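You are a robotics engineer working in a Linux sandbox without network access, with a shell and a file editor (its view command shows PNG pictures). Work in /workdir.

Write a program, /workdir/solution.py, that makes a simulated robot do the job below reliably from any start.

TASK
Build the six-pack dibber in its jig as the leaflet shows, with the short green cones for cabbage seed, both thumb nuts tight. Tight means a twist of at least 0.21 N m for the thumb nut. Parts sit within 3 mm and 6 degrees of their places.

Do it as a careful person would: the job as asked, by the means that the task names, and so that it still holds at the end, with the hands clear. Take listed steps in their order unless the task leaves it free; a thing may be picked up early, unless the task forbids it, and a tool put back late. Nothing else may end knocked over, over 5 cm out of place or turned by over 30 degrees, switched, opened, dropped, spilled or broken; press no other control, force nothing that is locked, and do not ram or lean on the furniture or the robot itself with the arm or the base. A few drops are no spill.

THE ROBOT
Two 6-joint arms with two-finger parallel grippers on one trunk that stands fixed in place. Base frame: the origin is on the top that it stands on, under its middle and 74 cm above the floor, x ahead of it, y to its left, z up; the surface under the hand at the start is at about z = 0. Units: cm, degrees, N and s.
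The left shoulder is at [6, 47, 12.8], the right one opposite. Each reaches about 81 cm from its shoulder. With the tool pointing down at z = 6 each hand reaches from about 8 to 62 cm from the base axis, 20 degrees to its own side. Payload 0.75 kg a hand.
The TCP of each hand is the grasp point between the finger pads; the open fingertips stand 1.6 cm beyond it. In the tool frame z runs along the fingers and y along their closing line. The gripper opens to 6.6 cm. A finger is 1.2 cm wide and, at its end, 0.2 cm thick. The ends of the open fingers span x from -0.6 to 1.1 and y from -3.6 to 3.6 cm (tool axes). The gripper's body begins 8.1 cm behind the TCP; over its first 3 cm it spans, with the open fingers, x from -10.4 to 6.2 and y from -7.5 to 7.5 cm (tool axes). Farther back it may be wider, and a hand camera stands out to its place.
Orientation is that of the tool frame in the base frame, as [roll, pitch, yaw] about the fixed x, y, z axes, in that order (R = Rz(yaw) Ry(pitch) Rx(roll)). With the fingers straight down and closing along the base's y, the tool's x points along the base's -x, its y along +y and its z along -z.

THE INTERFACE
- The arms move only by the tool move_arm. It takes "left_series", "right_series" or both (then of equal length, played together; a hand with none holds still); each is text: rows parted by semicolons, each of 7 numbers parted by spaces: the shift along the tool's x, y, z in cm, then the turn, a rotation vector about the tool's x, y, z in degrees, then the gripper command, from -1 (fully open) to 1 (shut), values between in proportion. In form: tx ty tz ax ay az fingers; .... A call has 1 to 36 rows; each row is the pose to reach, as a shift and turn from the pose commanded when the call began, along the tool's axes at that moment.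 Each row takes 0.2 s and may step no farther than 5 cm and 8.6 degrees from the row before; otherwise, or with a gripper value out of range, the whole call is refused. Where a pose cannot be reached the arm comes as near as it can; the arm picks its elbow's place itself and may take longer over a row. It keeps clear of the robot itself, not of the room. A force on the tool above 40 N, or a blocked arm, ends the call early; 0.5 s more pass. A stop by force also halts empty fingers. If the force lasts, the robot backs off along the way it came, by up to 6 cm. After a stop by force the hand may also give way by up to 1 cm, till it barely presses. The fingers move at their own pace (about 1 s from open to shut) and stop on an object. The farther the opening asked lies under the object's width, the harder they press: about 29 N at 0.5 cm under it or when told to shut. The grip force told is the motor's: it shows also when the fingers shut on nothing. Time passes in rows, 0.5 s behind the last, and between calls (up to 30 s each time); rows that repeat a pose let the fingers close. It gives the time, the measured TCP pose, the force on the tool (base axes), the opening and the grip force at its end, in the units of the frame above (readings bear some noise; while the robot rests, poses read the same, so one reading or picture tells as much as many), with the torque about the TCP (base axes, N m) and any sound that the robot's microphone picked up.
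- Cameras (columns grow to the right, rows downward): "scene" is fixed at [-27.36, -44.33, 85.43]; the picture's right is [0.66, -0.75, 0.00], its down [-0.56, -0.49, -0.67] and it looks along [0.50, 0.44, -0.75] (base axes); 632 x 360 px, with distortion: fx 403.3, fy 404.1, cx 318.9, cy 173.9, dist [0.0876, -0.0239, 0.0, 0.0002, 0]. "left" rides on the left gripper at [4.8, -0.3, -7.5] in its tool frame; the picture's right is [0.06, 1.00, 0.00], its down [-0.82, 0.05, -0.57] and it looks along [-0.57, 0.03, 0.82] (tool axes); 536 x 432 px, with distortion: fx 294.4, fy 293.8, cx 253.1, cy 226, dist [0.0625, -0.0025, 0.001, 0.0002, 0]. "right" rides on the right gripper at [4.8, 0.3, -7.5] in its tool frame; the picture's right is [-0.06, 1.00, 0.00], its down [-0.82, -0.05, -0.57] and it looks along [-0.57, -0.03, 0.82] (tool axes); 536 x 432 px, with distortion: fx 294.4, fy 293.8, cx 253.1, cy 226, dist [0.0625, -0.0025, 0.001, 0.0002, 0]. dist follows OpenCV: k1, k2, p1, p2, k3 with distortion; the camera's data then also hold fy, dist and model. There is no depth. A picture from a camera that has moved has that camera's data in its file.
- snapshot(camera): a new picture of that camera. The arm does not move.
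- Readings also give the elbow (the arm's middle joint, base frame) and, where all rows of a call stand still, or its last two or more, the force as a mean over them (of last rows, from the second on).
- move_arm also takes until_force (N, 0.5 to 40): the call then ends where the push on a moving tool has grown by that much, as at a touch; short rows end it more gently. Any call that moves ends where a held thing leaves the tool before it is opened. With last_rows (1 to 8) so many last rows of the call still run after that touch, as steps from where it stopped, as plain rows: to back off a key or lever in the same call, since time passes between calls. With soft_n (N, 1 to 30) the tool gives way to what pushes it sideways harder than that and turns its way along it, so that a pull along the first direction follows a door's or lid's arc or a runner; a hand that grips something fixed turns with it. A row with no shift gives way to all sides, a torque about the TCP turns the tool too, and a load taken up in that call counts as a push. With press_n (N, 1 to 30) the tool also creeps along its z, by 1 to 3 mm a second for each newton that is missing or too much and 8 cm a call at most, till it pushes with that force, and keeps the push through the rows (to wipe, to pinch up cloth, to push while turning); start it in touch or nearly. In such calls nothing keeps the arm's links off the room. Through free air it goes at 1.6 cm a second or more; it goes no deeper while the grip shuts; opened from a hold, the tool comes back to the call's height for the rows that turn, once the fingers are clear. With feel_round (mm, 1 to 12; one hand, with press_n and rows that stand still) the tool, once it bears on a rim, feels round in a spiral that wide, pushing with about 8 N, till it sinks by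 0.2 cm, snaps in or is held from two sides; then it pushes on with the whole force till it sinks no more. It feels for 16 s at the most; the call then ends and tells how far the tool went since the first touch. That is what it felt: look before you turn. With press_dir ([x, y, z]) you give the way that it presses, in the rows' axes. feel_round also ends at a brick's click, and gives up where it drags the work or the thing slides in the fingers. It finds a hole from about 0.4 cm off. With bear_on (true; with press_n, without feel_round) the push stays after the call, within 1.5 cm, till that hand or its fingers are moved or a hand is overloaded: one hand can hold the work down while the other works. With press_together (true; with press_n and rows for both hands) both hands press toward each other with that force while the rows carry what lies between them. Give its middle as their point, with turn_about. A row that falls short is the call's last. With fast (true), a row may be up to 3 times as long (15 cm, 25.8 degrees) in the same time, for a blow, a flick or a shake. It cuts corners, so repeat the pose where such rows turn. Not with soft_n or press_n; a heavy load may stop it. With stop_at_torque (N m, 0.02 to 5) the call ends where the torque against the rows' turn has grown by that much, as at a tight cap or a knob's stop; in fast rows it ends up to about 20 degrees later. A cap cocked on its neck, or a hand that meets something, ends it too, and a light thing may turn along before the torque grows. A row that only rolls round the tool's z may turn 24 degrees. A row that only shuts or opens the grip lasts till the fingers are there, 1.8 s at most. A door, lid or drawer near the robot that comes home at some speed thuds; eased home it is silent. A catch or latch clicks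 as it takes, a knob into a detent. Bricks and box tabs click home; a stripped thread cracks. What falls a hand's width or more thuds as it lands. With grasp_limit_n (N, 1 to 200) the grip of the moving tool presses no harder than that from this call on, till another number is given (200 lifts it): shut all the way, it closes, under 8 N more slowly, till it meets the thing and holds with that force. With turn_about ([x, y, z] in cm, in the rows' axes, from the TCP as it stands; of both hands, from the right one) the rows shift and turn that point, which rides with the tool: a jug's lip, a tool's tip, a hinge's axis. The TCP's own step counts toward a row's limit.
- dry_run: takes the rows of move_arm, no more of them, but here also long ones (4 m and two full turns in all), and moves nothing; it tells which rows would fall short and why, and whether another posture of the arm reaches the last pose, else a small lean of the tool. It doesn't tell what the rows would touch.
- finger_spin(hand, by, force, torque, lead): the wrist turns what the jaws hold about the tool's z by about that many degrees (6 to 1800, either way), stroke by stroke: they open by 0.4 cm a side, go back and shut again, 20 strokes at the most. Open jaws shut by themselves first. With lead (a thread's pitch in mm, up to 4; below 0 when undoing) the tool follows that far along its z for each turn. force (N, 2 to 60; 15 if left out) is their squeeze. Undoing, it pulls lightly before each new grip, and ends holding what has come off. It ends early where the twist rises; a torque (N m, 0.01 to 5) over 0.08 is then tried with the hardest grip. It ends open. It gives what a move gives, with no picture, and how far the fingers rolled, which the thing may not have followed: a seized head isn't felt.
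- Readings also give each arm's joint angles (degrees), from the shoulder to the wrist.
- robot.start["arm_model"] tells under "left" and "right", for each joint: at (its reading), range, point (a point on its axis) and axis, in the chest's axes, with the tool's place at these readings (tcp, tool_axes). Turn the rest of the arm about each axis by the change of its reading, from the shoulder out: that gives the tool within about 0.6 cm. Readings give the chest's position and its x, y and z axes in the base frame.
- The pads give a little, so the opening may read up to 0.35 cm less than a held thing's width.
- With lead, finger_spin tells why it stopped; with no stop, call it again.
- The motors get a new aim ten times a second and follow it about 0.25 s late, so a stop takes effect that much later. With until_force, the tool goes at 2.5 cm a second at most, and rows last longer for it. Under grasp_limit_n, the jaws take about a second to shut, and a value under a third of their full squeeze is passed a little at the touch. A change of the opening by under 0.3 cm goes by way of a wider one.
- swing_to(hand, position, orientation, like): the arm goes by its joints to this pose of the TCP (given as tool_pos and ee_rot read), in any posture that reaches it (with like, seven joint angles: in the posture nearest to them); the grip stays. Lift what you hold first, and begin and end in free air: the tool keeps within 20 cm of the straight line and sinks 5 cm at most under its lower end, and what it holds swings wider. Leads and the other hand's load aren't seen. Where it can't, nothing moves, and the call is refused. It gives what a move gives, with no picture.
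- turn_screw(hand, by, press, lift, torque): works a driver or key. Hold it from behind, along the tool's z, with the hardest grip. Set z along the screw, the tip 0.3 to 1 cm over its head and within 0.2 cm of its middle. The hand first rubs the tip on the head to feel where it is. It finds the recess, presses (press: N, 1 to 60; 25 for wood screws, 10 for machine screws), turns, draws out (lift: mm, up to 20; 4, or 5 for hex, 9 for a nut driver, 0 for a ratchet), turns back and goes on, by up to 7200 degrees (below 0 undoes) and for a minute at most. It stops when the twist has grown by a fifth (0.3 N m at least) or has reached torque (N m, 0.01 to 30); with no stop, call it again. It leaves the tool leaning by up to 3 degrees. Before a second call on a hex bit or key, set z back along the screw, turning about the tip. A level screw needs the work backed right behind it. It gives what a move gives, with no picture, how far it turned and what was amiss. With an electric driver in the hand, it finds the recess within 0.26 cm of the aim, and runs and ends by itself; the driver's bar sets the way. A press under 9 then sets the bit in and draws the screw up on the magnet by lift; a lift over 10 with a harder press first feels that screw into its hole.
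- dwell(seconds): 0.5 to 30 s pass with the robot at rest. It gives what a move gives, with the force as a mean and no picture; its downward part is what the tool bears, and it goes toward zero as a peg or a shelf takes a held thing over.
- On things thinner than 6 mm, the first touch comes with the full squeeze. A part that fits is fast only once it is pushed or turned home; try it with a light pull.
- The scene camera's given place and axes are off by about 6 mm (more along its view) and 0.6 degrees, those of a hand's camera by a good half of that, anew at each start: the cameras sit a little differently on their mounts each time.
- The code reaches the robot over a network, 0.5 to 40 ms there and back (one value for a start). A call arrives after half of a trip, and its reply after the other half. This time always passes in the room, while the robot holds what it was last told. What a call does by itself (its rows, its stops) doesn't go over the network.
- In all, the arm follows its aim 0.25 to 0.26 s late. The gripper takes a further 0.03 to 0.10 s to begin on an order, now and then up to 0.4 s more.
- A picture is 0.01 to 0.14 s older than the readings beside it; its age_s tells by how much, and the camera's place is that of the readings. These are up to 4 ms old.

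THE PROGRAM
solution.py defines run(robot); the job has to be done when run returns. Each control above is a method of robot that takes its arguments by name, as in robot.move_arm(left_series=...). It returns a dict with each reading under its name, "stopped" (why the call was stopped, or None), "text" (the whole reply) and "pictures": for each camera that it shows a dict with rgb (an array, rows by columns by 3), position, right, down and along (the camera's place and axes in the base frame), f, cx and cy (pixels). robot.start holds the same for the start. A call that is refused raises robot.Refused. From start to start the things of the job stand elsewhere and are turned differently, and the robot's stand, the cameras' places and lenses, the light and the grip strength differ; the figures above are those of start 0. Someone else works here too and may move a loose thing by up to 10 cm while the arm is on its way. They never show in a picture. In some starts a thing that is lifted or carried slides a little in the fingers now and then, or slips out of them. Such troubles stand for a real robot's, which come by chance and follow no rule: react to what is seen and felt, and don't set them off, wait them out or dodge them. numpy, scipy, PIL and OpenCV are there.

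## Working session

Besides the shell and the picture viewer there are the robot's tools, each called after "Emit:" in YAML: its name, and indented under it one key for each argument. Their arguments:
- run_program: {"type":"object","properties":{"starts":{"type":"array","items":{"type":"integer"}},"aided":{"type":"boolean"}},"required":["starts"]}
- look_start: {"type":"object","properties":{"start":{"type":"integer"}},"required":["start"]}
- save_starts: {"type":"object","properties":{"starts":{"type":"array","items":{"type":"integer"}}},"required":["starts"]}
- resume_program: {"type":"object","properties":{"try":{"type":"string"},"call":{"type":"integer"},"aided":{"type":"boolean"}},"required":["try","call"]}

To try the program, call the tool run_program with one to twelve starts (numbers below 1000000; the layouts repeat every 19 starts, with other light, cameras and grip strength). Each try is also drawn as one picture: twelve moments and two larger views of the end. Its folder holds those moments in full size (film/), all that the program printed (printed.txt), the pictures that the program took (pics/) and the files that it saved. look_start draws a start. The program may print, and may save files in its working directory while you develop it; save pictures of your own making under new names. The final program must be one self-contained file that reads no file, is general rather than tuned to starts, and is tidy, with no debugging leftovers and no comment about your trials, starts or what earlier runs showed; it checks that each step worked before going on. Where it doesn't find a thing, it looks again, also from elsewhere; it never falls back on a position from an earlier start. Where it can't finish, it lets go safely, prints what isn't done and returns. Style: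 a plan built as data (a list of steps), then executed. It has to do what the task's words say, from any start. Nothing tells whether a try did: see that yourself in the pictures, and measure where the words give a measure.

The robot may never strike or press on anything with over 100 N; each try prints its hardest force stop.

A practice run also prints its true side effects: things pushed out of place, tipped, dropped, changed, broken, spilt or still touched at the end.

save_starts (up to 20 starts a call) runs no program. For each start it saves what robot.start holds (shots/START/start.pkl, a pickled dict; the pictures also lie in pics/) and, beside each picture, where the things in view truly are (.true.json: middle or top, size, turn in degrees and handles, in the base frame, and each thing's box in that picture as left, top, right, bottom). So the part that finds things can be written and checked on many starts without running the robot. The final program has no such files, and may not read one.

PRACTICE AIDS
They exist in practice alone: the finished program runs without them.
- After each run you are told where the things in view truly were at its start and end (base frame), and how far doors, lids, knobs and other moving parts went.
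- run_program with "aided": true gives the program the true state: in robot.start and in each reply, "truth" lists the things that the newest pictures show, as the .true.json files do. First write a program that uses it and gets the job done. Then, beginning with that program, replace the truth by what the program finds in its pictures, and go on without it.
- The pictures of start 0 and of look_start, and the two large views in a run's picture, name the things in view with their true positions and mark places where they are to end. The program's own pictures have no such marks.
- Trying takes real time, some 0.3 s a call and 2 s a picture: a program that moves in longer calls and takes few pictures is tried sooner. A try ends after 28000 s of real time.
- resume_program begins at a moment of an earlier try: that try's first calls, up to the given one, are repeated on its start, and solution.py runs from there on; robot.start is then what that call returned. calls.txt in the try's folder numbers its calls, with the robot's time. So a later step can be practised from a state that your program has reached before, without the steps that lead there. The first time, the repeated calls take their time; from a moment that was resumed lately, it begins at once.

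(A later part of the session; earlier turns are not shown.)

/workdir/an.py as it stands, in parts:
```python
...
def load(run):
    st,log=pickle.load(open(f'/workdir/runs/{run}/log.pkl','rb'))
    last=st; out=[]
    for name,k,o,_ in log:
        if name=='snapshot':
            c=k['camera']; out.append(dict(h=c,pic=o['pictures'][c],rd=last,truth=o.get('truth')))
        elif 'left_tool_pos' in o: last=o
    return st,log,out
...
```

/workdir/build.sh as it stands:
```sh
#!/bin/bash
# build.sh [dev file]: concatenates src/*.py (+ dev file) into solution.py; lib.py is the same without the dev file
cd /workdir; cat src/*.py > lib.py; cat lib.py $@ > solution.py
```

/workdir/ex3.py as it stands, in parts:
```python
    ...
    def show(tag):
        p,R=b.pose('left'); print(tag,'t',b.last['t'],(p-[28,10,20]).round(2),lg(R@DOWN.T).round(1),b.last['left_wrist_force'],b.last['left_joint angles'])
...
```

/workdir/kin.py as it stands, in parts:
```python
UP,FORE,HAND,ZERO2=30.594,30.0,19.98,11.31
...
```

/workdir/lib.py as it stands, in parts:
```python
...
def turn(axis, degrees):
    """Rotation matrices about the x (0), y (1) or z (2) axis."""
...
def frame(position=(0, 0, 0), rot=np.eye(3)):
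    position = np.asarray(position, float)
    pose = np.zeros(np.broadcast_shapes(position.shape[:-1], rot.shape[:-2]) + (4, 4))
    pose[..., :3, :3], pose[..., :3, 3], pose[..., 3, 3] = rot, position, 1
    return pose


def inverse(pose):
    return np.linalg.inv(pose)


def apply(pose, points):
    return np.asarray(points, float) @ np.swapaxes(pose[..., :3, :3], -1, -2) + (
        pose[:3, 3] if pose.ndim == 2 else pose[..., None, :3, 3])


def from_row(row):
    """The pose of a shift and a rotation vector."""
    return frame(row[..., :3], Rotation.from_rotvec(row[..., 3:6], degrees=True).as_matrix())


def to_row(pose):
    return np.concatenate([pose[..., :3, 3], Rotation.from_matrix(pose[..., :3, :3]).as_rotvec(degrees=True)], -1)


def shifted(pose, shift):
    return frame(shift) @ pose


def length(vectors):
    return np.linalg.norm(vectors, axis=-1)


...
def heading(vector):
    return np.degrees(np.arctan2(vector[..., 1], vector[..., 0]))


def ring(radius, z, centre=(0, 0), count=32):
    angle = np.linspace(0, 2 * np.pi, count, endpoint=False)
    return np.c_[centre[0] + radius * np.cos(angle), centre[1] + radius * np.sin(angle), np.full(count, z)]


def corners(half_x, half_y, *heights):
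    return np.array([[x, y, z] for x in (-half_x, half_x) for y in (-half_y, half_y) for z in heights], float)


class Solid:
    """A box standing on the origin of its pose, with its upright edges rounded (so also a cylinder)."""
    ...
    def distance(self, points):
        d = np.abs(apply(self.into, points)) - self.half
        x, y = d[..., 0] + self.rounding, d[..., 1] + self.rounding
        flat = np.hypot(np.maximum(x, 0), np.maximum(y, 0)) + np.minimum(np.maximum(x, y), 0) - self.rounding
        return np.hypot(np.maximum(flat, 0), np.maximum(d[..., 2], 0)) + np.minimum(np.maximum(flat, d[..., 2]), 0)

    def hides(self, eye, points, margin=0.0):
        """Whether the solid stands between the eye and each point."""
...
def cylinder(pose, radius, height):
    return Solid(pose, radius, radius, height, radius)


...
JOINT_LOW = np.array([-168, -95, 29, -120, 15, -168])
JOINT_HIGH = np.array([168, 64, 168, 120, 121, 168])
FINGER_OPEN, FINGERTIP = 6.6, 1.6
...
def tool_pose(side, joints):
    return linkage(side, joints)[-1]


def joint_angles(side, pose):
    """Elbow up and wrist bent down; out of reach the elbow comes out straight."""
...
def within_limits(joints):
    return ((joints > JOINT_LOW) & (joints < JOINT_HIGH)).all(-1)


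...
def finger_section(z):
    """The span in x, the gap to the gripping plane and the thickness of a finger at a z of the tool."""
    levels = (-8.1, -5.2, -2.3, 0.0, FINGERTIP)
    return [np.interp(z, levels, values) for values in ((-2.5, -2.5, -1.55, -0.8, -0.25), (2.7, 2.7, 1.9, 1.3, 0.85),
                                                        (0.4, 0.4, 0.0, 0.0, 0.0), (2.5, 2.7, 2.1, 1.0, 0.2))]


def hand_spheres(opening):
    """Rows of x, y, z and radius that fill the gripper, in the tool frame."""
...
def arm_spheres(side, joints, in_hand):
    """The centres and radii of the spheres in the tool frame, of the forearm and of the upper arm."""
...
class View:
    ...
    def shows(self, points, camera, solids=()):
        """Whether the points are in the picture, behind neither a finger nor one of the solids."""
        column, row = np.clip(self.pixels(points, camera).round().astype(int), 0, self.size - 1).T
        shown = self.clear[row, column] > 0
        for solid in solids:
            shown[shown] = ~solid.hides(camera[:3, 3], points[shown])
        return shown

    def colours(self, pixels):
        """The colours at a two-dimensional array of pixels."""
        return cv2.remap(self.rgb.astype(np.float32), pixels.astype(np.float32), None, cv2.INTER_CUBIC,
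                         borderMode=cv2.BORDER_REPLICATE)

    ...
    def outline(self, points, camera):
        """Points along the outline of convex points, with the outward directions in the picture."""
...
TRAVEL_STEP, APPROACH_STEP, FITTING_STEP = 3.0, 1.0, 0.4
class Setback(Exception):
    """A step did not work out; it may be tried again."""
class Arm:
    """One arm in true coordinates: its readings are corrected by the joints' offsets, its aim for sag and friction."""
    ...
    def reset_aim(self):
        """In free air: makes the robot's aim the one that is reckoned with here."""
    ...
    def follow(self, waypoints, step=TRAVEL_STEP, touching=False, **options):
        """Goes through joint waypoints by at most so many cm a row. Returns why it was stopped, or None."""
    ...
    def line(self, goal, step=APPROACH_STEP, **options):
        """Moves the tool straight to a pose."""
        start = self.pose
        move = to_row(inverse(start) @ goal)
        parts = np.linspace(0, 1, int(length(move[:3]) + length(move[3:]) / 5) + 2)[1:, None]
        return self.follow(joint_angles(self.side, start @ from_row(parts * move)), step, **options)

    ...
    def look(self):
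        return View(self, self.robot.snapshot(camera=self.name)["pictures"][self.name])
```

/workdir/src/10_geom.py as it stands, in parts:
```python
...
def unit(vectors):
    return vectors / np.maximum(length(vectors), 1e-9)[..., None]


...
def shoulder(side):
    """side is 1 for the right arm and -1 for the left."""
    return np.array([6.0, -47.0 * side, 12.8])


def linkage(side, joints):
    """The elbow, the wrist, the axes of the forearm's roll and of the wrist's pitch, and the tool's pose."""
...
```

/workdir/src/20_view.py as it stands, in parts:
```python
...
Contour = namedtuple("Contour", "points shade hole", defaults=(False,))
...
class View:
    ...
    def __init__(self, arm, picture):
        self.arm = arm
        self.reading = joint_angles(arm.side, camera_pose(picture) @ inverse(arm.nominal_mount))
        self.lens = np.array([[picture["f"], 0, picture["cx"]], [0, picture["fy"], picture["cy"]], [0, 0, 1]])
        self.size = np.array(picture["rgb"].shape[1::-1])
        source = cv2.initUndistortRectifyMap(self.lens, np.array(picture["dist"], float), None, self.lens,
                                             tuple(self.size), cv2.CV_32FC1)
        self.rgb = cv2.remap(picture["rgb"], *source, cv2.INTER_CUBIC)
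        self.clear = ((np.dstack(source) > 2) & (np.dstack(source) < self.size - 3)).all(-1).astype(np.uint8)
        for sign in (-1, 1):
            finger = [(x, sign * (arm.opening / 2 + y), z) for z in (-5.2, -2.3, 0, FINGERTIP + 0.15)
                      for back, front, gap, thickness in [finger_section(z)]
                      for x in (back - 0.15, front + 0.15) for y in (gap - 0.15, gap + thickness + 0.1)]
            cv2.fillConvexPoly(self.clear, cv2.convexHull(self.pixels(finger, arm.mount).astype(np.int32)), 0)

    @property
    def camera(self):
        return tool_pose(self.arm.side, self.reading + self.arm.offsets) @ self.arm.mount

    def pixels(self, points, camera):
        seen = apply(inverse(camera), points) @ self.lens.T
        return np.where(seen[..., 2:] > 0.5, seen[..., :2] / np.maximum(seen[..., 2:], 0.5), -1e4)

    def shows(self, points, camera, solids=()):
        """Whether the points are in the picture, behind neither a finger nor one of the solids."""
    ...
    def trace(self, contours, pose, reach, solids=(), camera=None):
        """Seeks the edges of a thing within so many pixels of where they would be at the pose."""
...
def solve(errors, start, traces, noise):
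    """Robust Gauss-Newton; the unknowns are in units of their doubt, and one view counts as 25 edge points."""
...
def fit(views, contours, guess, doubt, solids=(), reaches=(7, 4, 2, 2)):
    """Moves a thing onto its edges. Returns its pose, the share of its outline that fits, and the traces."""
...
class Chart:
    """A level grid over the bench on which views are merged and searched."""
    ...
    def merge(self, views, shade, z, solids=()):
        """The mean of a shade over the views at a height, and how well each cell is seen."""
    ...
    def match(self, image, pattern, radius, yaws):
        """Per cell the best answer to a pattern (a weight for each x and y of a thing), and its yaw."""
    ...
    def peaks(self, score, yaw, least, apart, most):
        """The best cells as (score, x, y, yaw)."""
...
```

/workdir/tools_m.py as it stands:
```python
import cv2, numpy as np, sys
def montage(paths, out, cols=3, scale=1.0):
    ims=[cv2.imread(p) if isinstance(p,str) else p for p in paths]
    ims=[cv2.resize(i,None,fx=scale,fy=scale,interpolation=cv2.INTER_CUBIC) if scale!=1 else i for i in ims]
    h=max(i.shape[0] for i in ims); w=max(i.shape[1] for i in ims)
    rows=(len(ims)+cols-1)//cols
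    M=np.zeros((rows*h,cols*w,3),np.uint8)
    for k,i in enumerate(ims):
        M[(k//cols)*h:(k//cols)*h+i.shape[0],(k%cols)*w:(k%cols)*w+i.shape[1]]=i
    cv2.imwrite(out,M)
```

View /workdir/v/a.png

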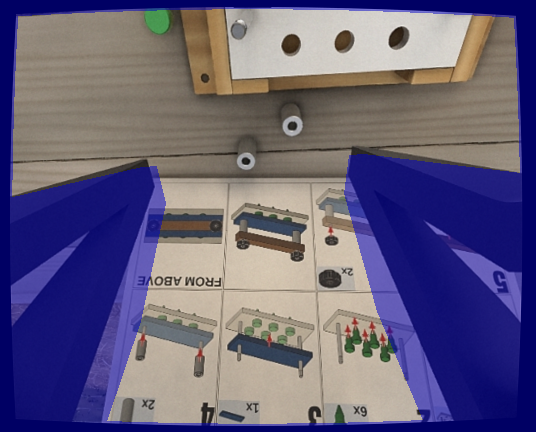

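```bash
cd /workdir && python3 - <<'E'
s=open('/workdir/src/20_view.py').read()
a=s.index('        for sign in (-1, 1):\n            finger'); b=s.index('    @property\n    def camera')
s=s[:a]+'''        rim = 0.4 if arm.mount is arm.nominal_mount else 0.15
        for sign in (-1, 1):
            finger = [(x, sign * (arm.opening / 2 + y), z) for z in (-5.2, -2.3, 0, FINGERTIP + rim)
                      for back, front, gap, thickness in [finger_section(z)]
                      for x in (back - rim, front + rim) for y in (gap - rim, gap + thickness + rim)]
            cv2.fillConvexPoly(self.clear, cv2.convexHull(self.pixels(finger, arm.mount).astype(np.int32)), 0)

'''+s[b:]
open('/workdir/src/20_view.py','w').write(s)
E
cat > src/40_things.py <<'E'


# ---------------------------------------------------------------- the jig and what stands about

PLATE_TOP, STUD_TOP = 5.7, 14.8
HOLES = [(x, y) for y in (-2.05, 2.05) for x in (0, -4.1, 4.1)]
STUDS = [(-7.4, 0), (7.4, 0)]
PLATE_CONTOURS = [Contour(corners(9, 4.25, PLATE_TOP), "white")] + [
    Contour(ring(0.745, PLATE_TOP, hole), "white", True) for hole in HOLES]
LEAFLET_FACE = frame(rot=turn(0, 63))
LEAFLET_CONTOURS = [Contour(apply(LEAFLET_FACE, corners(21, 14.85, 0) + (0, 14.85, 0)), "paper")]
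BLOCK_CONTOURS = [Contour(corners(9.5, 5, 0, 6.2), "wood")]
ROBOT_SOLIDS = [cylinder(frame(), 5, 4), cylinder(frame(), 4, 10), cylinder(frame((0, 0, 8), turn(1, -14.6)), 2.6, 55)] + [
    cylinder(frame((6, y, 0)), radius, height) for y in (-47, 47) for radius, height in ((10.5, 2), (6.5, 14))]
UNSEEN_SOLIDS = [Solid(frame((30, 0, 0)), 60, 60, 13), Solid(frame((60, 0, 0)), 24, 38, 26)]


def stud_solids(jig):
    return [cylinder(jig @ frame((*stud, PLATE_TOP)), 0.4, STUD_TOP - PLATE_TOP) for stud in STUDS]


def jig_solids(jig):
    return [Solid(jig, 13.5, 6.5, 1), Solid(jig @ frame((0, 0, 4.5)), 9, 4.25, 1.2), *stud_solids(jig),
            *(Solid(jig @ frame((x, 0, 0)), 2, 5.4, 5.5) for x in (-8.3, 8.3))]


def leaflet_solids(leaflet):
    return [Solid(leaflet @ LEAFLET_FACE @ frame((0, 14.85, -8)), 21.3, 15.2, 8.2)]


def on_bench(x, y, yaw):
    return frame((x, y, 0), turn(2, yaw))


def box_pattern(half_x, half_y, border):
    """Counts a rectangle for and a border around it against."""
    return lambda x, y: 2 * ((abs(x) < half_x) & (abs(y) < half_y)) - (
        (abs(x) < half_x + border) & (abs(y) < half_y + border))


def plate_pattern(x, y):
    to_hole = np.min([np.hypot(x - hole[0], y - hole[1]) for hole in HOLES], 0)
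    return box_pattern(8.5, 4, 0)(x, y) * (to_hole > 1.1) - (to_hole < 0.6)


def leaflet_pattern(x, y):
    """The lower margin of the sheet, seen from the bench in front of it."""
    return 2 * ((abs(x) < 21) & (y > 0) & (y < 2.5)) - ((abs(x) < 25) & (abs(y) < 2.5))


def find_plate(view, like=None):
    """The jig's pose as one view has it, and its trace; None if the plate does not show."""
    chart = Chart((0, -32), (62, 32))
    score, yaw = chart.match(chart.merge([view], "paper", PLATE_TOP)[0], plate_pattern, 10, np.arange(0, 180, 6))
    for _, x, y, yaw in chart.peaks(score, yaw, 0.45, 3, 3):
        guess = on_bench(x, y, yaw)
        if like is not None and guess[:3, 0] @ like[:3, 0] < 0:
            guess = on_bench(x, y, yaw + 180)
        pose, share, (trace,) = fit([view], PLATE_CONTOURS, guess, np.repeat((3, 6), 3), reaches=(7, 5, 3, 2, 2))
        if share > 0.7 and trace.sought > 150:
            return pose, trace
    return None


def calibrate(arms, traces, jig):
    """Fits each arm's joint offsets and camera mount, and the jig's pose, to all the traces of the plate."""
    doubt = np.r_[5, 5, 8, np.tile(np.repeat((3, 0.35, 0.4), (6, 3, 3)), 2)]
    traces = [trace for arm in arms for trace in traces if trace.view.arm is arm]
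    readings = [np.array([t.view.reading for t in traces if t.view.arm is arm]).reshape(-1, 6) for arm in arms]
    owner = np.repeat(np.arange(len(traces)), [len(trace.points) for trace in traces])
    points = np.concatenate([np.c_[trace.points, np.ones(len(trace.points))] for trace in traces])
    lines = np.concatenate([trace.lines for trace in traces])

    def errors(x):
        values = x * doubt
        cameras = np.concatenate([tool_pose(arm.side, reading + own[:6]) @ arm.nominal_mount @ from_row(own[6:])
                                  for arm, reading, own in zip(arms, readings, values[3:].reshape(2, 12))])
        seen = np.einsum("nij,nj->ni", (inverse(cameras) @ jig @ on_bench(*values[:3]))[owner, :3], points)
        return np.sum(seen * lines, -1) / seen[:, 2]

    x = np.zeros(len(doubt))
    for noise in (6, 0.6):
        x = solve(errors, x, traces, noise)
    for arm, own in zip(arms, (x * doubt)[3:].reshape(2, 12)):
        arm.offsets, arm.mount = own[:6], arm.nominal_mount @ from_row(own[6:])
    return jig @ on_bench(*(x * doubt)[:3]), np.median(abs(errors(x)))


def find_leaflet(views, solids):
    chart = Chart((5, -60), (100, 60), 0.5)
    score, yaw = chart.match(chart.merge(views, "paper", 0.5, solids)[0], leaflet_pattern, 26, np.arange(-150, -29, 3))
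    for _, x, y, yaw in chart.peaks(score, yaw, 0.3, 5, 1):
        return fit(views, LEAFLET_CONTOURS, on_bench(x, y, yaw), (2, 2, 0, 0, 0, 3), solids, (12, 7, 4))[0]
    return None


def find_block(views, solids, jig):
    chart = Chart((-15, -60), (75, 60), 0.5)
    score, yaw = chart.match(chart.merge(views, "wood", 6.2, solids)[0], box_pattern(9.5, 5, 2), 14, np.arange(0, 180, 4))
    score[length(chart.grid - jig[:2, 3]) < 12] = 0
    for _, x, y, yaw in chart.peaks(score, yaw, 0.35, 5, 1):
        return fit(views, BLOCK_CONTOURS, on_bench(x, y, yaw), (1, 1, 0, 0, 0, 4), solids)[0]
    return None
E
cat > src/50_routes.py <<'E'


# ---------------------------------------------------------------- routes and viewpoints

TRAVEL_ROOM = 3.0


def room(side, joints, spheres, solids):
    """The distance of each sphere of an arm from the bench and the solids."""
    centres, radii = arm_spheres(side, joints, spheres)
    return np.min([centres[..., 2]] + [solid.distance(centres) for solid in solids], 0) - radii


def raised(joints, degrees):
    """The arm swung up at the shoulder, the hand kept about as it points."""
    return np.clip(joints + np.array([0, -1, 0, 0, 1, 0]) * degrees, np.minimum(JOINT_LOW, joints),
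                   np.maximum(JOINT_HIGH, joints))


def route(side, start, goal, spheres, solids):
    """Joint waypoints that keep their distance, which may only be less close to both ends."""
    rng = np.random.default_rng(0)
    options = [[goal]] + [[raised(start, up), raised(goal, down), goal] for up, down in
                          sorted(((a, b) for a in (0, 7, 14, 22, 32) for b in (0, 7, 14, 22, 32)), key=sum)[1:]]
    for _ in range(60):
        detour = np.clip((start + goal) / 2 + rng.normal((0, -25, 20, 0, 0, 0), 20), JOINT_LOW, JOINT_HIGH)
        options.append([raised(start, rng.uniform(0, 20)), detour, raised(goal, rng.uniform(0, 20)), goal])
    best, best_spare = None, -np.inf
    for option in options:
        knots = [start] + option
        path = np.vstack([np.linspace(a, b, int(abs(b - a).max() / 2) + 2) for a, b in zip(knots, knots[1:])])
        free = room(side, path, spheres, solids).min(-1)
        gone = np.r_[0, np.cumsum(length(np.diff(tool_pose(side, path)[:, :3, 3], axis=0)))]
        spare = (free - np.minimum(TRAVEL_ROOM, np.minimum(free[0] + 0.1 * gone, free[-1] + 0.1 * (gone[-1] - gone)))).min()
        if spare > -0.05:
            return option
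        if spare > best_spare and free.min() > min(1.0, free[0], free[-1]) - 0.2:
            best, best_spare = option, spare
    if best is None:
        raise Setback("there is no clear way for the arm")
    return best


def viewpoints(arm, target, distances, count, spheres, solids, hiding, seed=0):
    """Joint angles, as unlike each other as can be, from which the hand camera sees the target points."""
    rng, tries = np.random.default_rng(seed), 2500
    towards = turn(2, rng.uniform(0, 360, tries)) @ turn(1, 180 - 42 * np.sqrt(rng.random(tries)))
    cameras = frame(target.mean(0) - rng.uniform(*distances, (tries, 1)) * towards[:, :, 2],
                    towards @ turn(2, rng.uniform(0, 360, tries)) @ turn(0, -18))
    joints = joint_angles(arm.side, cameras @ inverse(arm.mount))
    usable = within_limits(joints) & within_limits(joints + 6) & within_limits(joints - 6) & (abs(joints[:, 3]) < 65)
    joints, eyes = joints[usable], cameras[usable, :3, 3]
    usable = room(arm.side, joints, spheres, solids).min(-1) > TRAVEL_ROOM + 1
    for solid in hiding:
        usable &= np.array([solid.hides(eye, target).mean() < 0.3 for eye in eyes], bool)
    joints, chosen = joints[usable], []
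    weights = np.array([1, 1, 1, 1, 1, 0.4])
    while len(chosen) < min(count, len(joints)):
        chosen.append(joints[np.min([length((joints - other) * weights) for other in chosen or [joints.mean(0)]], 0).argmax()])
    return sorted(chosen, key=lambda angles: angles[5] * np.sign(-arm.joints[5]))
E
cat > src/70_job.py <<'E'


# ---------------------------------------------------------------- the job

PARKED = np.array([0.0, -22, 92, 0, 110, 0])
SURVEY = np.array([[7, 4, 82, -16, 106, -56], [85, -38, 118, -29, 111, -73], [29, 11, 52, -14, 102, -140],
                   [91, -21, 95, -20, 72, -149], [104, -14, 83, 5, 112, 76], [39, -11, 90, 24, 69, 142],
                   [34, 14, 50, 38, 98, 121], [22, 18, 46, 36, 107, 111]], float)


class Job:
    def __init__(self, robot):
        self.arms = [Arm(robot, "left"), Arm(robot, "right")]
        self.jig = self.leaflet = self.block = None
        self.views, self.plate_traces = [], []

    def fixtures(self):
        solids = list(ROBOT_SOLIDS)
        solids += jig_solids(self.jig) if self.jig is not None else []
        solids += leaflet_solids(self.leaflet) if self.leaflet is not None else UNSEEN_SOLIDS[1:]
        solids += [Solid(self.block, 9.5, 5, 7.2)] if self.block is not None else UNSEEN_SOLIDS[:1]
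        return solids

    def hiding(self):
        return [solid for solid in self.fixtures() if solid not in UNSEEN_SOLIDS]

    def travel(self, arm, goal):
        for other in self.arms:
            if other is not arm and abs(other.joints - PARKED).max() > 12:
                self.move(other, PARKED)
        self.move(arm, goal)

    def move(self, arm, goal):
        arm.reset_aim()
        if arm.follow(route(arm.side, arm.joints, goal, hand_spheres(FINGER_OPEN), self.fixtures())):
            raise Setback("the arm met something")

    def survey(self):
        for arm in self.arms:
            arm.reset_aim()
            arm.line(shifted(arm.pose, (-5, 0, 7)), TRAVEL_STEP)
        for arm in self.arms:
            views = []
            for joints in SURVEY:
                self.travel(arm, joints)
                views.append(arm.look())
            arm.bench_colour = np.median(np.concatenate([view.rgb[view.clear > 0][::20] for view in views]), 0)
            self.views += views

    def find_fixtures(self):
        for view in self.views:
            found = find_plate(view, self.jig)
            if found:
                self.jig = on_bench(*found[0][:2, 3], heading(found[0][:3, 0]))
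                self.plate_traces.append(found[1])
        self.jig, miss = calibrate(self.arms, self.plate_traces, self.jig)
        print("far", len(self.plate_traces), round(miss, 2))
        self.leaflet = find_leaflet(self.views, self.hiding())
        self.block = find_block(self.views, self.hiding(), self.jig)

    def calibrate_closely(self):
        for arm in self.arms[::-1]:
            for joints in viewpoints(arm, apply(self.jig, corners(4, 2, PLATE_TOP)), (18, 30), 7,
                                     hand_spheres(FINGER_OPEN), self.fixtures(), []):
                self.travel(arm, joints)
                self.views.append(arm.look())
                _, share, (trace,) = fit(self.views[-1:], PLATE_CONTOURS, self.jig, np.repeat((0.7, 2), 3),
                                         stud_solids(self.jig), (12, 7, 4, 2, 2))
                if share > 0.6 and trace.sought > 150:
                    self.plate_traces.append(trace)
                    self.jig, miss = calibrate(self.arms, self.plate_traces, self.jig)
        print("near", len(self.plate_traces), round(miss, 2))
E
cat > dev.py <<'E'


# ================= development harness (not part of the final program)
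import pickle, time, traceback
np.set_printoptions(precision=2, suppress=True, linewidth=170)


class Tap:
    def __init__(self, robot):
        self.robot, self.start, self.Refused, self.n, self.log, self.truth = robot, robot.start, robot.Refused, 0, [], robot.start.get("truth")

    def __getattr__(self, name):
        def call(**k):
            o = getattr(self.robot, name)(**k)
            self.n += 1
            self.truth = o.get("truth") or self.truth
            self.log.append((name, k, {a: b for a, b in o.items() if a != "pictures"}))
            if o.get("stopped") or "sound" in str(o.get("text", "")).lower():
                print("  [%d] %s: %s" % (self.n, name, o.get("stopped")), [l for l in str(o["text"]).split("\n") if "sound" in l.lower()])
            return o
        return call


class P(pickle.Pickler):
    def persistent_id(self, o):
        if isinstance(o, Tap): return "robot"
        for i, s in enumerate(UNSEEN_SOLIDS):
            if o is s: return "unseen%d" % i

def dump(obj, name):
    import io, sys, types
    m = sys.modules.setdefault("lib", types.ModuleType("lib"))
    for k, v in globals().items():
        if isinstance(v, type) and v.__module__ in (__name__, "lib", "builtins", "__main__") and k not in ("P", "Tap"):
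            try: v.__module__ = "lib"; setattr(m, k, v)
            except Exception: pass
    with open(name, "wb") as f: P(f).dump(obj)

def undump(name, robot=None):
    class U(pickle.Unpickler):
        def persistent_load(self, p): return robot if p == "robot" else UNSEEN_SOLIDS[int(p[-1])]
        def find_class(self, mod, k): return globals()[k] if mod == "lib" else super().find_class(mod, k)
    return U(open(name, "rb")).load()
E
cat > x1.py <<'E'
def run(robot):
    tap = Tap(robot); job = Job(tap)
    try:
        job.survey()
        job.find_fixtures()
        job.calibrate_closely()
        for n in ("jig", "leaflet", "block"):
            T = getattr(job, n); print(n, T[:2, 3], heading(T[:3, 0]).round(1), end="; ")
    except Exception: traceback.print_exc()
    print(tap.n, time.process_time()); dump(job, "job.pkl"); pickle.dump(tap.log, open("log.pkl", "wb"))
E
./build.sh dev.py x1.py; python3 -c "
from lib import *
print(tool_pose(1,np.array([0.0, -22, 92, 0, 110, 0])).round(1))
import time; t=time.time()
q=np.r_[[PARKED],SURVEY,[PARKED]]
for a,b in zip(q,q[1:]): print(len(route(1,a,b,hand_spheres(6.6),ROBOT_SOLIDS+UNSEEN_SOLIDS)), room(1,b,hand_spheres(6.6),ROBOT_SOLIDS+UNSEEN_SOLIDS).min().round(1), end=' | ')
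print(time.time()-t)
"
```

```text
[[ -1.    0.   -0.   28.5]
 [  0.    1.    0.  -47. ]
 [ -0.    0.   -1.   33.1]
 [  0.    0.    0.    1. ]]
1 4.8 | 3 10.8 | 1 8.4 | 1 12.4 | 1 12.6 | 1 6.4 | 1 11.0 | 1 8.7 | 1 10.7 | 0.04815244674682617
```

Emit:
run_program:
  starts: [3,8]
  aided: true

```text
start 3: the program ran to its end; ended at 157 s after 70 calls; force stops 0; side effects: none; picture: runs/007_start3/film.png
truly, at the start (base frame, cm): short cone middle [3.1, 21.7, 2.0], turned 161.0 degrees; short cone middle [25.0, 16.0, 2.0], turned 54.0 degrees; short cone middle [-1.2, 16.2, 2.0], turned -166.0 degrees; short cone middle [6.0, 33.3, 2.0], turned 170.0 degrees; short cone middle [25.4, -5.6, 2.0], turned -109.0 degrees; short cone middle [4.3, 8.4, 2.0], turned -77.0 degrees; keeper plate middle [36.5, -37.0, 0.6], turned -40.0 degrees; dibber handle middle [13.1, -32.5, 1.0], turned -59.0 degrees; spacer middle [-7.2, -8.5, 2.0], turned 48.0 degrees; spacer middle [1.5, -13.3, 2.0], turned 124.0 degrees; thumb nut middle [24.9, -19.6, 0.9], turned -31.0 degrees; thumb nut middle [25.3, 3.8, 0.9], turned -170.0 degrees; leaflet middle [39.6, -0.9, 13.3], turned -92.0 degrees; dibber plate middle [15.0, -5.0, 9.7], turned -90.0 degrees; long cone middle [15.4, 28.9, 4.1], turned -90.0 degrees; cone block middle [13.0, 22.0, 3.1], turned -90.0 degrees
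truly, at the end (base frame, cm): short cone middle [3.1, 21.7, 2.0], turned 161.0 degrees; short cone middle [25.0, 16.0, 2.0], turned 54.0 degrees; short cone middle [-1.2, 16.2, 2.0], turned -166.0 degrees; short cone middle [6.0, 33.3, 2.0], turned 170.0 degrees; short cone middle [25.4, -5.6, 2.0], turned -109.0 degrees; short cone middle [4.3, 8.4, 2.0], turned -77.0 degrees; keeper plate middle [36.5, -37.0, 0.6], turned -40.0 degrees; dibber handle middle [13.1, -32.5, 1.0], turned -59.0 degrees; spacer middle [-7.2, -8.5, 2.0], turned 48.0 degrees; spacer middle [1.5, -13.3, 2.0], turned 124.0 degrees; thumb nut middle [24.9, -19.6, 0.9], turned -31.0 degrees; thumb nut middle [25.3, 3.8, 0.9], turned -170.0 degrees; dibber plate middle [15.0, -5.0, 9.7], turned -90.0 degrees; cone block middle [13.0, 22.0, 3.1], turned -90.0 degrees; long cone middle [10.6, 24.3, 4.1], turned -90.0 degrees; leaflet middle [39.6, -0.9, 13.3], turned -92.0 degrees
far 6 0.14
near 20 0.23
jig [15.46 -4.93] 89.6; leaflet [30.08 -0.41] -91.9; block [ 61.4  -25.29] 82.6; 70 6.948988387

start 8: the program ran to its end; ended at 155 s after 69 calls; force stops 0; side effects: none; picture: runs/007_start8/film.png
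truly, at the start (base frame, cm): short cone middle [14.5, 29.2, 2.0], turned -72.0 degrees; short cone middle [32.5, 11.7, 1.4], turned 80.0 degrees; short cone middle [36.4, 9.9, 2.0], turned -45.0 degrees; short cone middle [20.9, 14.2, 2.0], turned 18.0 degrees; short cone middle [31.6, 18.1, 2.0], turned 81.0 degrees; short cone middle [22.0, -12.1, 2.0], turned 73.0 degrees; keeper plate middle [17.8, -25.6, 0.6], turned -85.0 degrees; dibber handle middle [35.4, -11.5, 1.0], turned 96.0 degrees; spacer middle [30.8, -34.7, 2.0], turned 127.0 degrees; spacer middle [26.8, -18.2, 2.0], turned 48.0 degrees; thumb nut middle [32.0, -26.8, 0.9], turned -170.0 degrees; thumb nut middle [8.1, -19.7, 0.9], turned -31.0 degrees; dibber plate middle [25.0, 0.0, 9.7], turned -90.0 degrees; leaflet middle [53.0, 2.5, 13.3], turned -82.0 degrees; long cone middle [25.1, 30.5, 4.1], turned -81.0 degrees; cone block middle [27.8, 28.6, 3.1], turned -81.0 degrees
truly, at the end (base frame, cm): short cone middle [14.5, 29.2, 2.0], turned -72.0 degrees; short cone middle [32.5, 11.7, 1.4], turned 80.0 degrees; short cone middle [36.4, 9.9, 2.0], turned -45.0 degrees; short cone middle [20.9, 14.2, 2.0], turned 18.0 degrees; short cone middle [22.0, -12.1, 2.0], turned 73.0 degrees; keeper plate middle [17.8, -25.6, 0.6], turned -85.0 degrees; dibber handle middle [35.4, -11.5, 1.0], turned 96.0 degrees; spacer middle [30.8, -34.7, 2.0], turned 127.0 degrees; spacer middle [26.8, -18.2, 2.0], turned 48.0 degrees; thumb nut middle [32.0, -26.8, 0.9], turned -170.0 degrees; thumb nut middle [8.1, -19.7, 0.9], turned -31.0 degrees; dibber plate middle [25.0, 0.0, 9.7], turned -90.0 degrees; leaflet middle [53.0, 2.5, 13.3], turned -82.0 degrees; cone block middle [27.8, 28.6,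 3.1], turned -81.0 degrees; long cone middle [25.1, 30.5, 4.1], turned -81.0 degrees; long cone middle [29.2, 35.8, 4.1], turned -81.0 degrees
far 9 0.15
near 23 0.19
jig [25.4  0.2] 90.4; leaflet [44.03  1.45] -81.5; block [28.05 28.74] 98.6; 69 6.789977217
```

```bash
cd /workdir && cat > off.py <<'E'
# offline helpers: from off import *
import sys, json, glob, os
src=''.join(open(f).read() for f in sorted(glob.glob('/workdir/src/*.py')))+open('/workdir/dev.py').read()
exec(compile(src,'lib.py','exec'))
from tools_m import montage
def load(run,name='job.pkl'): return undump(glob.glob(f'/workdir/runs/{run}*')[0]+'/'+name if not os.path.isdir(f'/workdir/runs/{run}') else f'/workdir/runs/{run}/{name}')
def logof(run): return pickle.load(open(f'/workdir/runs/{run}/log.pkl','rb'))
def truth(k):
    T={}
    for f in glob.glob(f'/workdir/shots/{k%19}/pics/*.true.json'):
        d=json.load(open(f)); d=d if isinstance(d,list) else d.get('things',d)
        for t in d: T[(t['name'],tuple(t['centre']))]=t
    return list(T.values())
def colour_chart(views,chart,z,solids=()):
    pts=np.dstack([chart.grid,np.full(chart.grid.shape[:2],z)]); tot=0; W=0
    for v in views:
        cam=v.camera; sh=v.shows(pts.reshape(-1,3),cam,solids).reshape(pts.shape[:2]); d=length(pts-cam[:3,3]); w=sh*((cam[2,3]-z)/d)**3*np.minimum(35/d,1.3)**2
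        tot=tot+w[...,None]*v.colours(v.pixels(pts,cam))/v.arm.bench_colour*[140,130,115]; W=W+w
    return (tot/np.maximum(W,.02)[...,None]).clip(0,255).astype(np.uint8)[::-1,::-1,::-1].copy()
def grey(a): return cv2.cvtColor((np.clip(a,0,1)*255).astype(np.uint8)[::-1,::-1].copy(),cv2.COLOR_GRAY2BGR)
def draw(view,contours=(),pose=None,trace=None,scale=1,crop=None,gam=.8):
    im=cv2.resize((255*(view.rgb[...,::-1]/255.)**gam).astype(np.uint8),None,fx=scale,fy=scale,interpolation=cv2.INTER_CUBIC); cam=view.camera; U=[]
    for c in contours:
        loc,_=view.outline(c.points,inverse(pose)@cam)
        if len(loc):
            u=(view.pixels(apply(pose,loc),cam)+.5)*scale-.5; U.append(u)
            for p in u: cv2.circle(im,tuple((p*16).round().astype(int)),8,(0,0,255),-1,cv2.LINE_AA,4)
    if crop:
        c=(np.concatenate(U).mean(0) if U else np.array(im.shape[1::-1])/2).astype(int); im=cv2.copyMakeBorder(im,crop,crop,crop,crop,0); c=c.clip(0,np.array(im.shape[1::-1])-2*crop)
        im=im[c[1]:c[1]+2*crop,c[0]:c[0]+2*crop]
    return im
E
cat > t3.py <<'E'
from off import *
ims=[]
for r in ('007_start3','007_start8'):
    j=load(r); ch=Chart((-15,-58),(75,58),.25)
    for a in j.arms: print(a.offsets,to_row(inverse(a.nominal_mount)@a.mount),a.bench_colour,a.bias)
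    ims+=[colour_chart(j.views,ch,z,ROBOT_SOLIDS) for z in (1.5,4)]+[grey(ch.merge(j.views,'wood',6.2,ROBOT_SOLIDS)[0])]
montage(ims,'v/a.png',3,1.1)
E
python3 t3.py
```

```text
[-1.04 -0.15  0.35  1.6  -0.12  2.31] [ 0.08  0.05 -0.56  0.14  0.18  0.07] [145. 133. 119.] [ 0.14 -0.09  0.41 -0.09 -0.26  0.18]
[-1.13 -0.38  0.44  1.98 -0.77 -1.19] [-0.22  0.06 -0.38 -0.21  0.1   0.08] [144. 131. 122.] [-0.1  -0.03  0.1  -0.12 -0.19 -0.03]
[ 0.18  0.04 -0.15 -1.48 -0.39  0.21] [-0.53 -0.39  0.1  -0.26  0.03  0.09] [135. 124. 109.] [-0.09  0.34 -0.4   0.06  0.21 -0.08]
[ 0.78  0.1   0.2  -0.76 -2.66 -0.16] [-0.44  0.03 -0.43 -0.23 -0.1  -0.02] [161. 145. 129.] [-0.15  0.25 -0.18  0.14 -0.03 -0.01]
```

View /workdir/v/a.png

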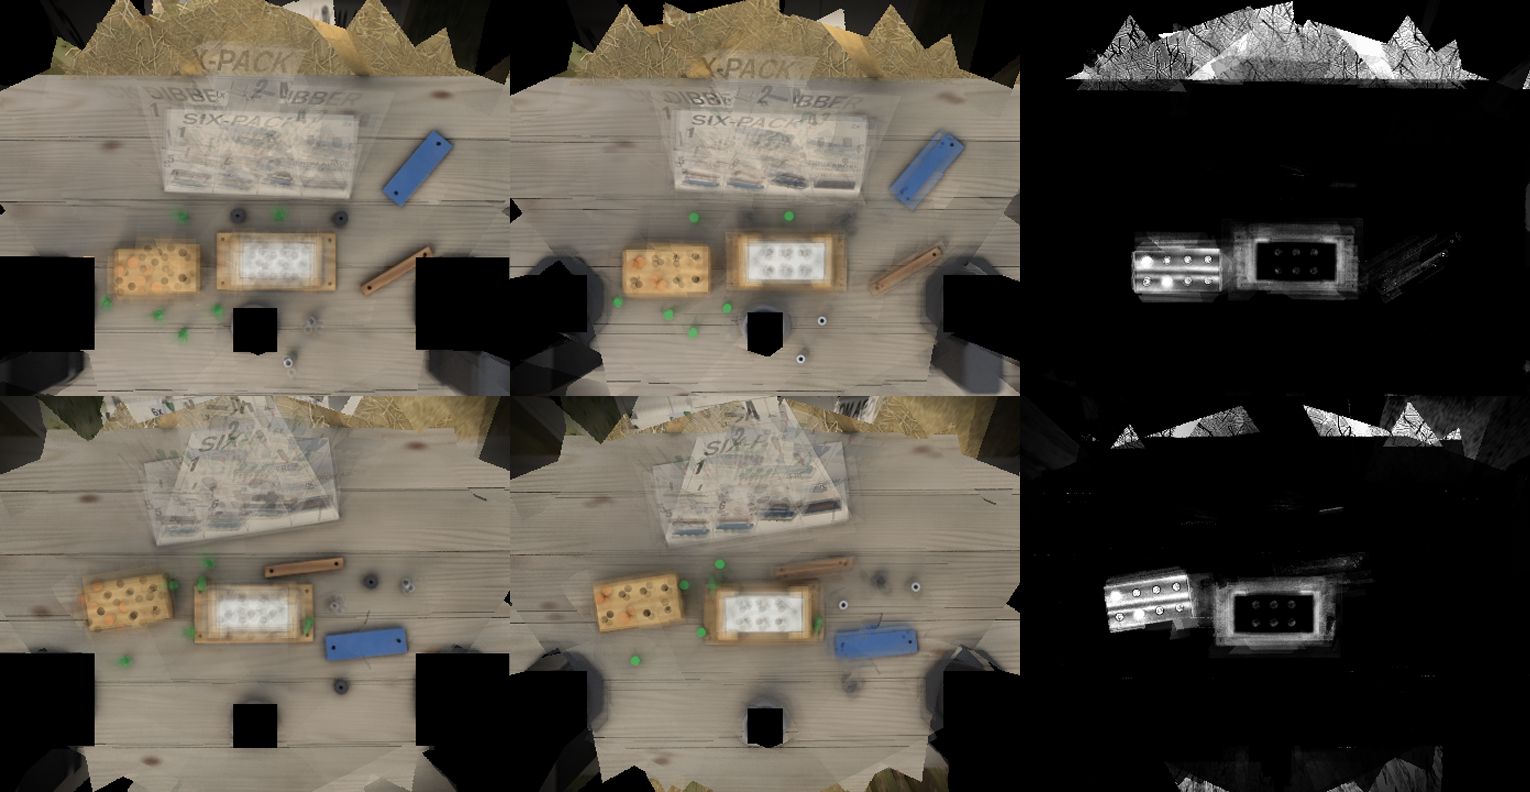

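```bash
cd /workdir && cat > t4.py <<'E'
from off import *
def cal(j,true,extra,fix=False):
    arms=j.arms; traces=[t for a in arms for t in j.plate_traces if t.view.arm is a]
    base=np.repeat((3,.35,.4),(6,3,3)); ex=np.zeros(18)
    if 'sag' in extra: ex[0:4]=1
    if 'sh' in extra: ex[4:7]=.5
    if 'len' in extra: ex[7:9]=.3
    if 'f' in extra: ex[9]=.01
    doubt=np.r_[(1e-6,)*3 if fix else (5,5,8),np.tile(np.r_[base,ex],2)]
    jig=on_bench(*true,90 if j.jig[1,0]>0 else -90)
    R=[np.array([t.view.reading for t in traces if t.view.arm is a]) for a in arms]
    owner=np.repeat(np.arange(len(traces)),[len(t.points) for t in traces]); pts=np.concatenate([np.c_[t.points,np.ones(len(t.points))] for t in traces]); lines=np.concatenate([t.lines for t in traces])
    side=np.concatenate([np.full(len(t.points),t.view.arm.side>0) for t in traces]).astype(int)
    def cams(v):
        C=[]
        for a,r,o in zip(arms,R,v[3:].reshape(2,-1)):
            e=o[12:]; s=sag(a.side,r); q=r+o[:6]+s*[0,e[0],e[1],e[2],0,0]
            el,wr,_,T=linkage(a.side,q); q[:,4]+=e[3]*np.cross(T[:,:3,2],UP)[:,0]*0+e[3]*np.sum(T[:,:3,2]*unit((wr-shoulder(a.side))*(1,1,0)),-1)
            el,wr,_,T=linkage(a.side,q); T[:,:3,3]+=e[4:7]+e[7]*unit(el-shoulder(a.side))+e[8]*unit(wr-el)
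            C.append(T@a.nominal_mount@from_row(o[6:12]))
        return np.concatenate(C)
    def errors(x):
        v=x*doubt; seen=np.einsum('nij,nj->ni',(inverse(cams(v))@jig@on_bench(*v[:3]))[owner,:3],pts); seen[:,:2]*=1+v[3:].reshape(2,-1)[side,21][:,None]
        return (seen*lines).sum(-1)/seen[:,2]
    x=np.zeros(len(doubt))
    for n in(6,.6,.6): x=solve(errors,x,traces,n)
    v=x*doubt; e=errors(x)
    print(extra,fix,'jig',v[:3],'med %.3f'%np.median(abs(e)),'rms %.3f'%np.sqrt(np.mean(e[abs(e)<2]**2)),[o[12:][ex>0] for o in v[3:].reshape(2,-1)])
    return e,owner,traces
for r,true in(('007_start3',(15,-5)),('007_start8',(25,0))):
    j=load(r)
    cal(j,true,[],True)
    for ex in([],['sag'],['len'],['f']): e,owner,tr=cal(j,true,ex)
    cal(j,true,['sh'],True)
    e,owner,tr=cal(j,true,[])
    print([round(float(np.median(abs(e[owner==i]))),2) for i in range(len(tr))])
E
python3 t4.py
```

```text
[] True jig [ 0. -0.  0.] med 0.295 rms 0.562 [array([], dtype=float64), array([], dtype=float64)]
[] False jig [ 0.07 -0.46 -0.36] med 0.229 rms 0.451 [array([], dtype=float64), array([], dtype=float64)]
['sag'] False jig [ 0.15 -0.01  0.12] med 0.145 rms 0.348 [array([-0.27,  0.09, -0.43, -0.28]), array([0.06, 0.63, 0.32, 0.05])]
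['len'] False jig [0.09 0.04 0.14] med 0.150 rms 0.337 [array([-0.14, -0.18]), array([-0.12, -0.1 ])]
['f'] False jig [ 0.07 -0.48 -0.38] med 0.225 rms 0.452 [array([0.]), array([-0.])]
['sh'] True jig [0. 0. 0.] med 0.148 rms 0.327 [array([0.1 , 0.19, 0.09]), array([-0.1 , -0.23,  0.23])]
[] False jig [ 0.07 -0.46 -0.36] med 0.229 rms 0.451 [array([], dtype=float64), array([], dtype=float64)]
[0.1, 0.24, 0.12, 0.75, 0.2, 0.27, 0.29, 0.34, 0.28, 0.16, 0.2, 0.13, 0.13, 0.25, 0.25, 0.18, 0.2, 0.4, 0.4, 0.22]
[] True jig [ 0. -0.  0.] med 0.306 rms 0.615 [array([], dtype=float64), array([], dtype=float64)]
[] False jig [ 0.2  -0.4   0.36] med 0.189 rms 0.331 [array([], dtype=float64), array([], dtype=float64)]
['sag'] False jig [ 0.2  -0.48  0.37] med 0.186 rms 0.331 [array([ 0.04, -0.02,  0.22,  0.01]), array([-0.  , -0.11,  0.32, -0.05])]
['len'] False jig [ 0.15 -0.46  0.35] med 0.186 rms 0.329 [array([0.05, 0.06]), array([-0.01,  0.  ])]
['f'] False jig [ 0.21 -0.41  0.37] med 0.188 rms 0.329 [array([0.]), array([-0.])]
['sh'] True jig [ 0. -0.  0.] med 0.180 rms 0.312 [array([-0.19, -0.14, -0.  ]), array([-0.81, -0.01,  0.25])]
[] False jig [ 0.2  -0.4   0.36] med 0.189 rms 0.331 [array([], dtype=float64), array([], dtype=float64)]
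[0.15, 0.11, 0.17, 0.14, 0.12, 0.19, 0.12, 0.18, 0.16, 0.08, 0.18, 0.15, 0.18, 0.19, 0.3, 0.22, 0.18, 0.26, 0.27, 0.29, 0.31, 0.44, 0.23]
```

```bash
cd /workdir && cat > t5.py <<'E'
from off import *
ims=[]
for r,k in (('007_start8',8),('007_start3',3)):
    j=load(r); T=truth(k); pl=[t for t in T if t['name']=='dibber plate'][0]
    M=j.jig@inverse(on_bench(*pl['centre'][:2],90))
    seen={}
    for t in sorted(T,key=lambda t:(t['name'],-t.get('tilt',0))):
        if t['name'] not in('short cone','spacer','thumb nut','dibber handle','keeper plate'): continue
        seen[t['name']]=seen.get(t['name'],0)+1
        if seen[t['name']]>{'short cone':3}.get(t['name'],1) or (k==3 and t['name'][0] in 'dk'): continue
        c=apply(M,t['centre']); L=[]
        for v in j.views:
            cam=v.camera
            if v.shows(c+corners(1.2,1.2,-.5,1.5),cam,j.hiding()[:-1]).mean()>.7: L.append((length(c-cam[:3,3]),v))
        for d,v in sorted(L,key=lambda a:a[0])[:3 if k==8 else 2]:
            u=v.pixels(c,v.camera); h=(3.2 if t['name'][0] in 'st' else 10)*294/d; s=200/(2*h)
            im=cv2.warpAffine(v.rgb[...,::-1],np.array([[s,0,100-s*u[0]],[0,s,100-s*u[1]]]),(200,200),flags=cv2.INTER_CUBIC); cv2.putText(im,'%d'%d,(3,14),0,.5,(0,0,255)); ims.append(im)
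montage(ims,'v/a.png',8)
E
python3 t5.py
```

```text
(no output)
```

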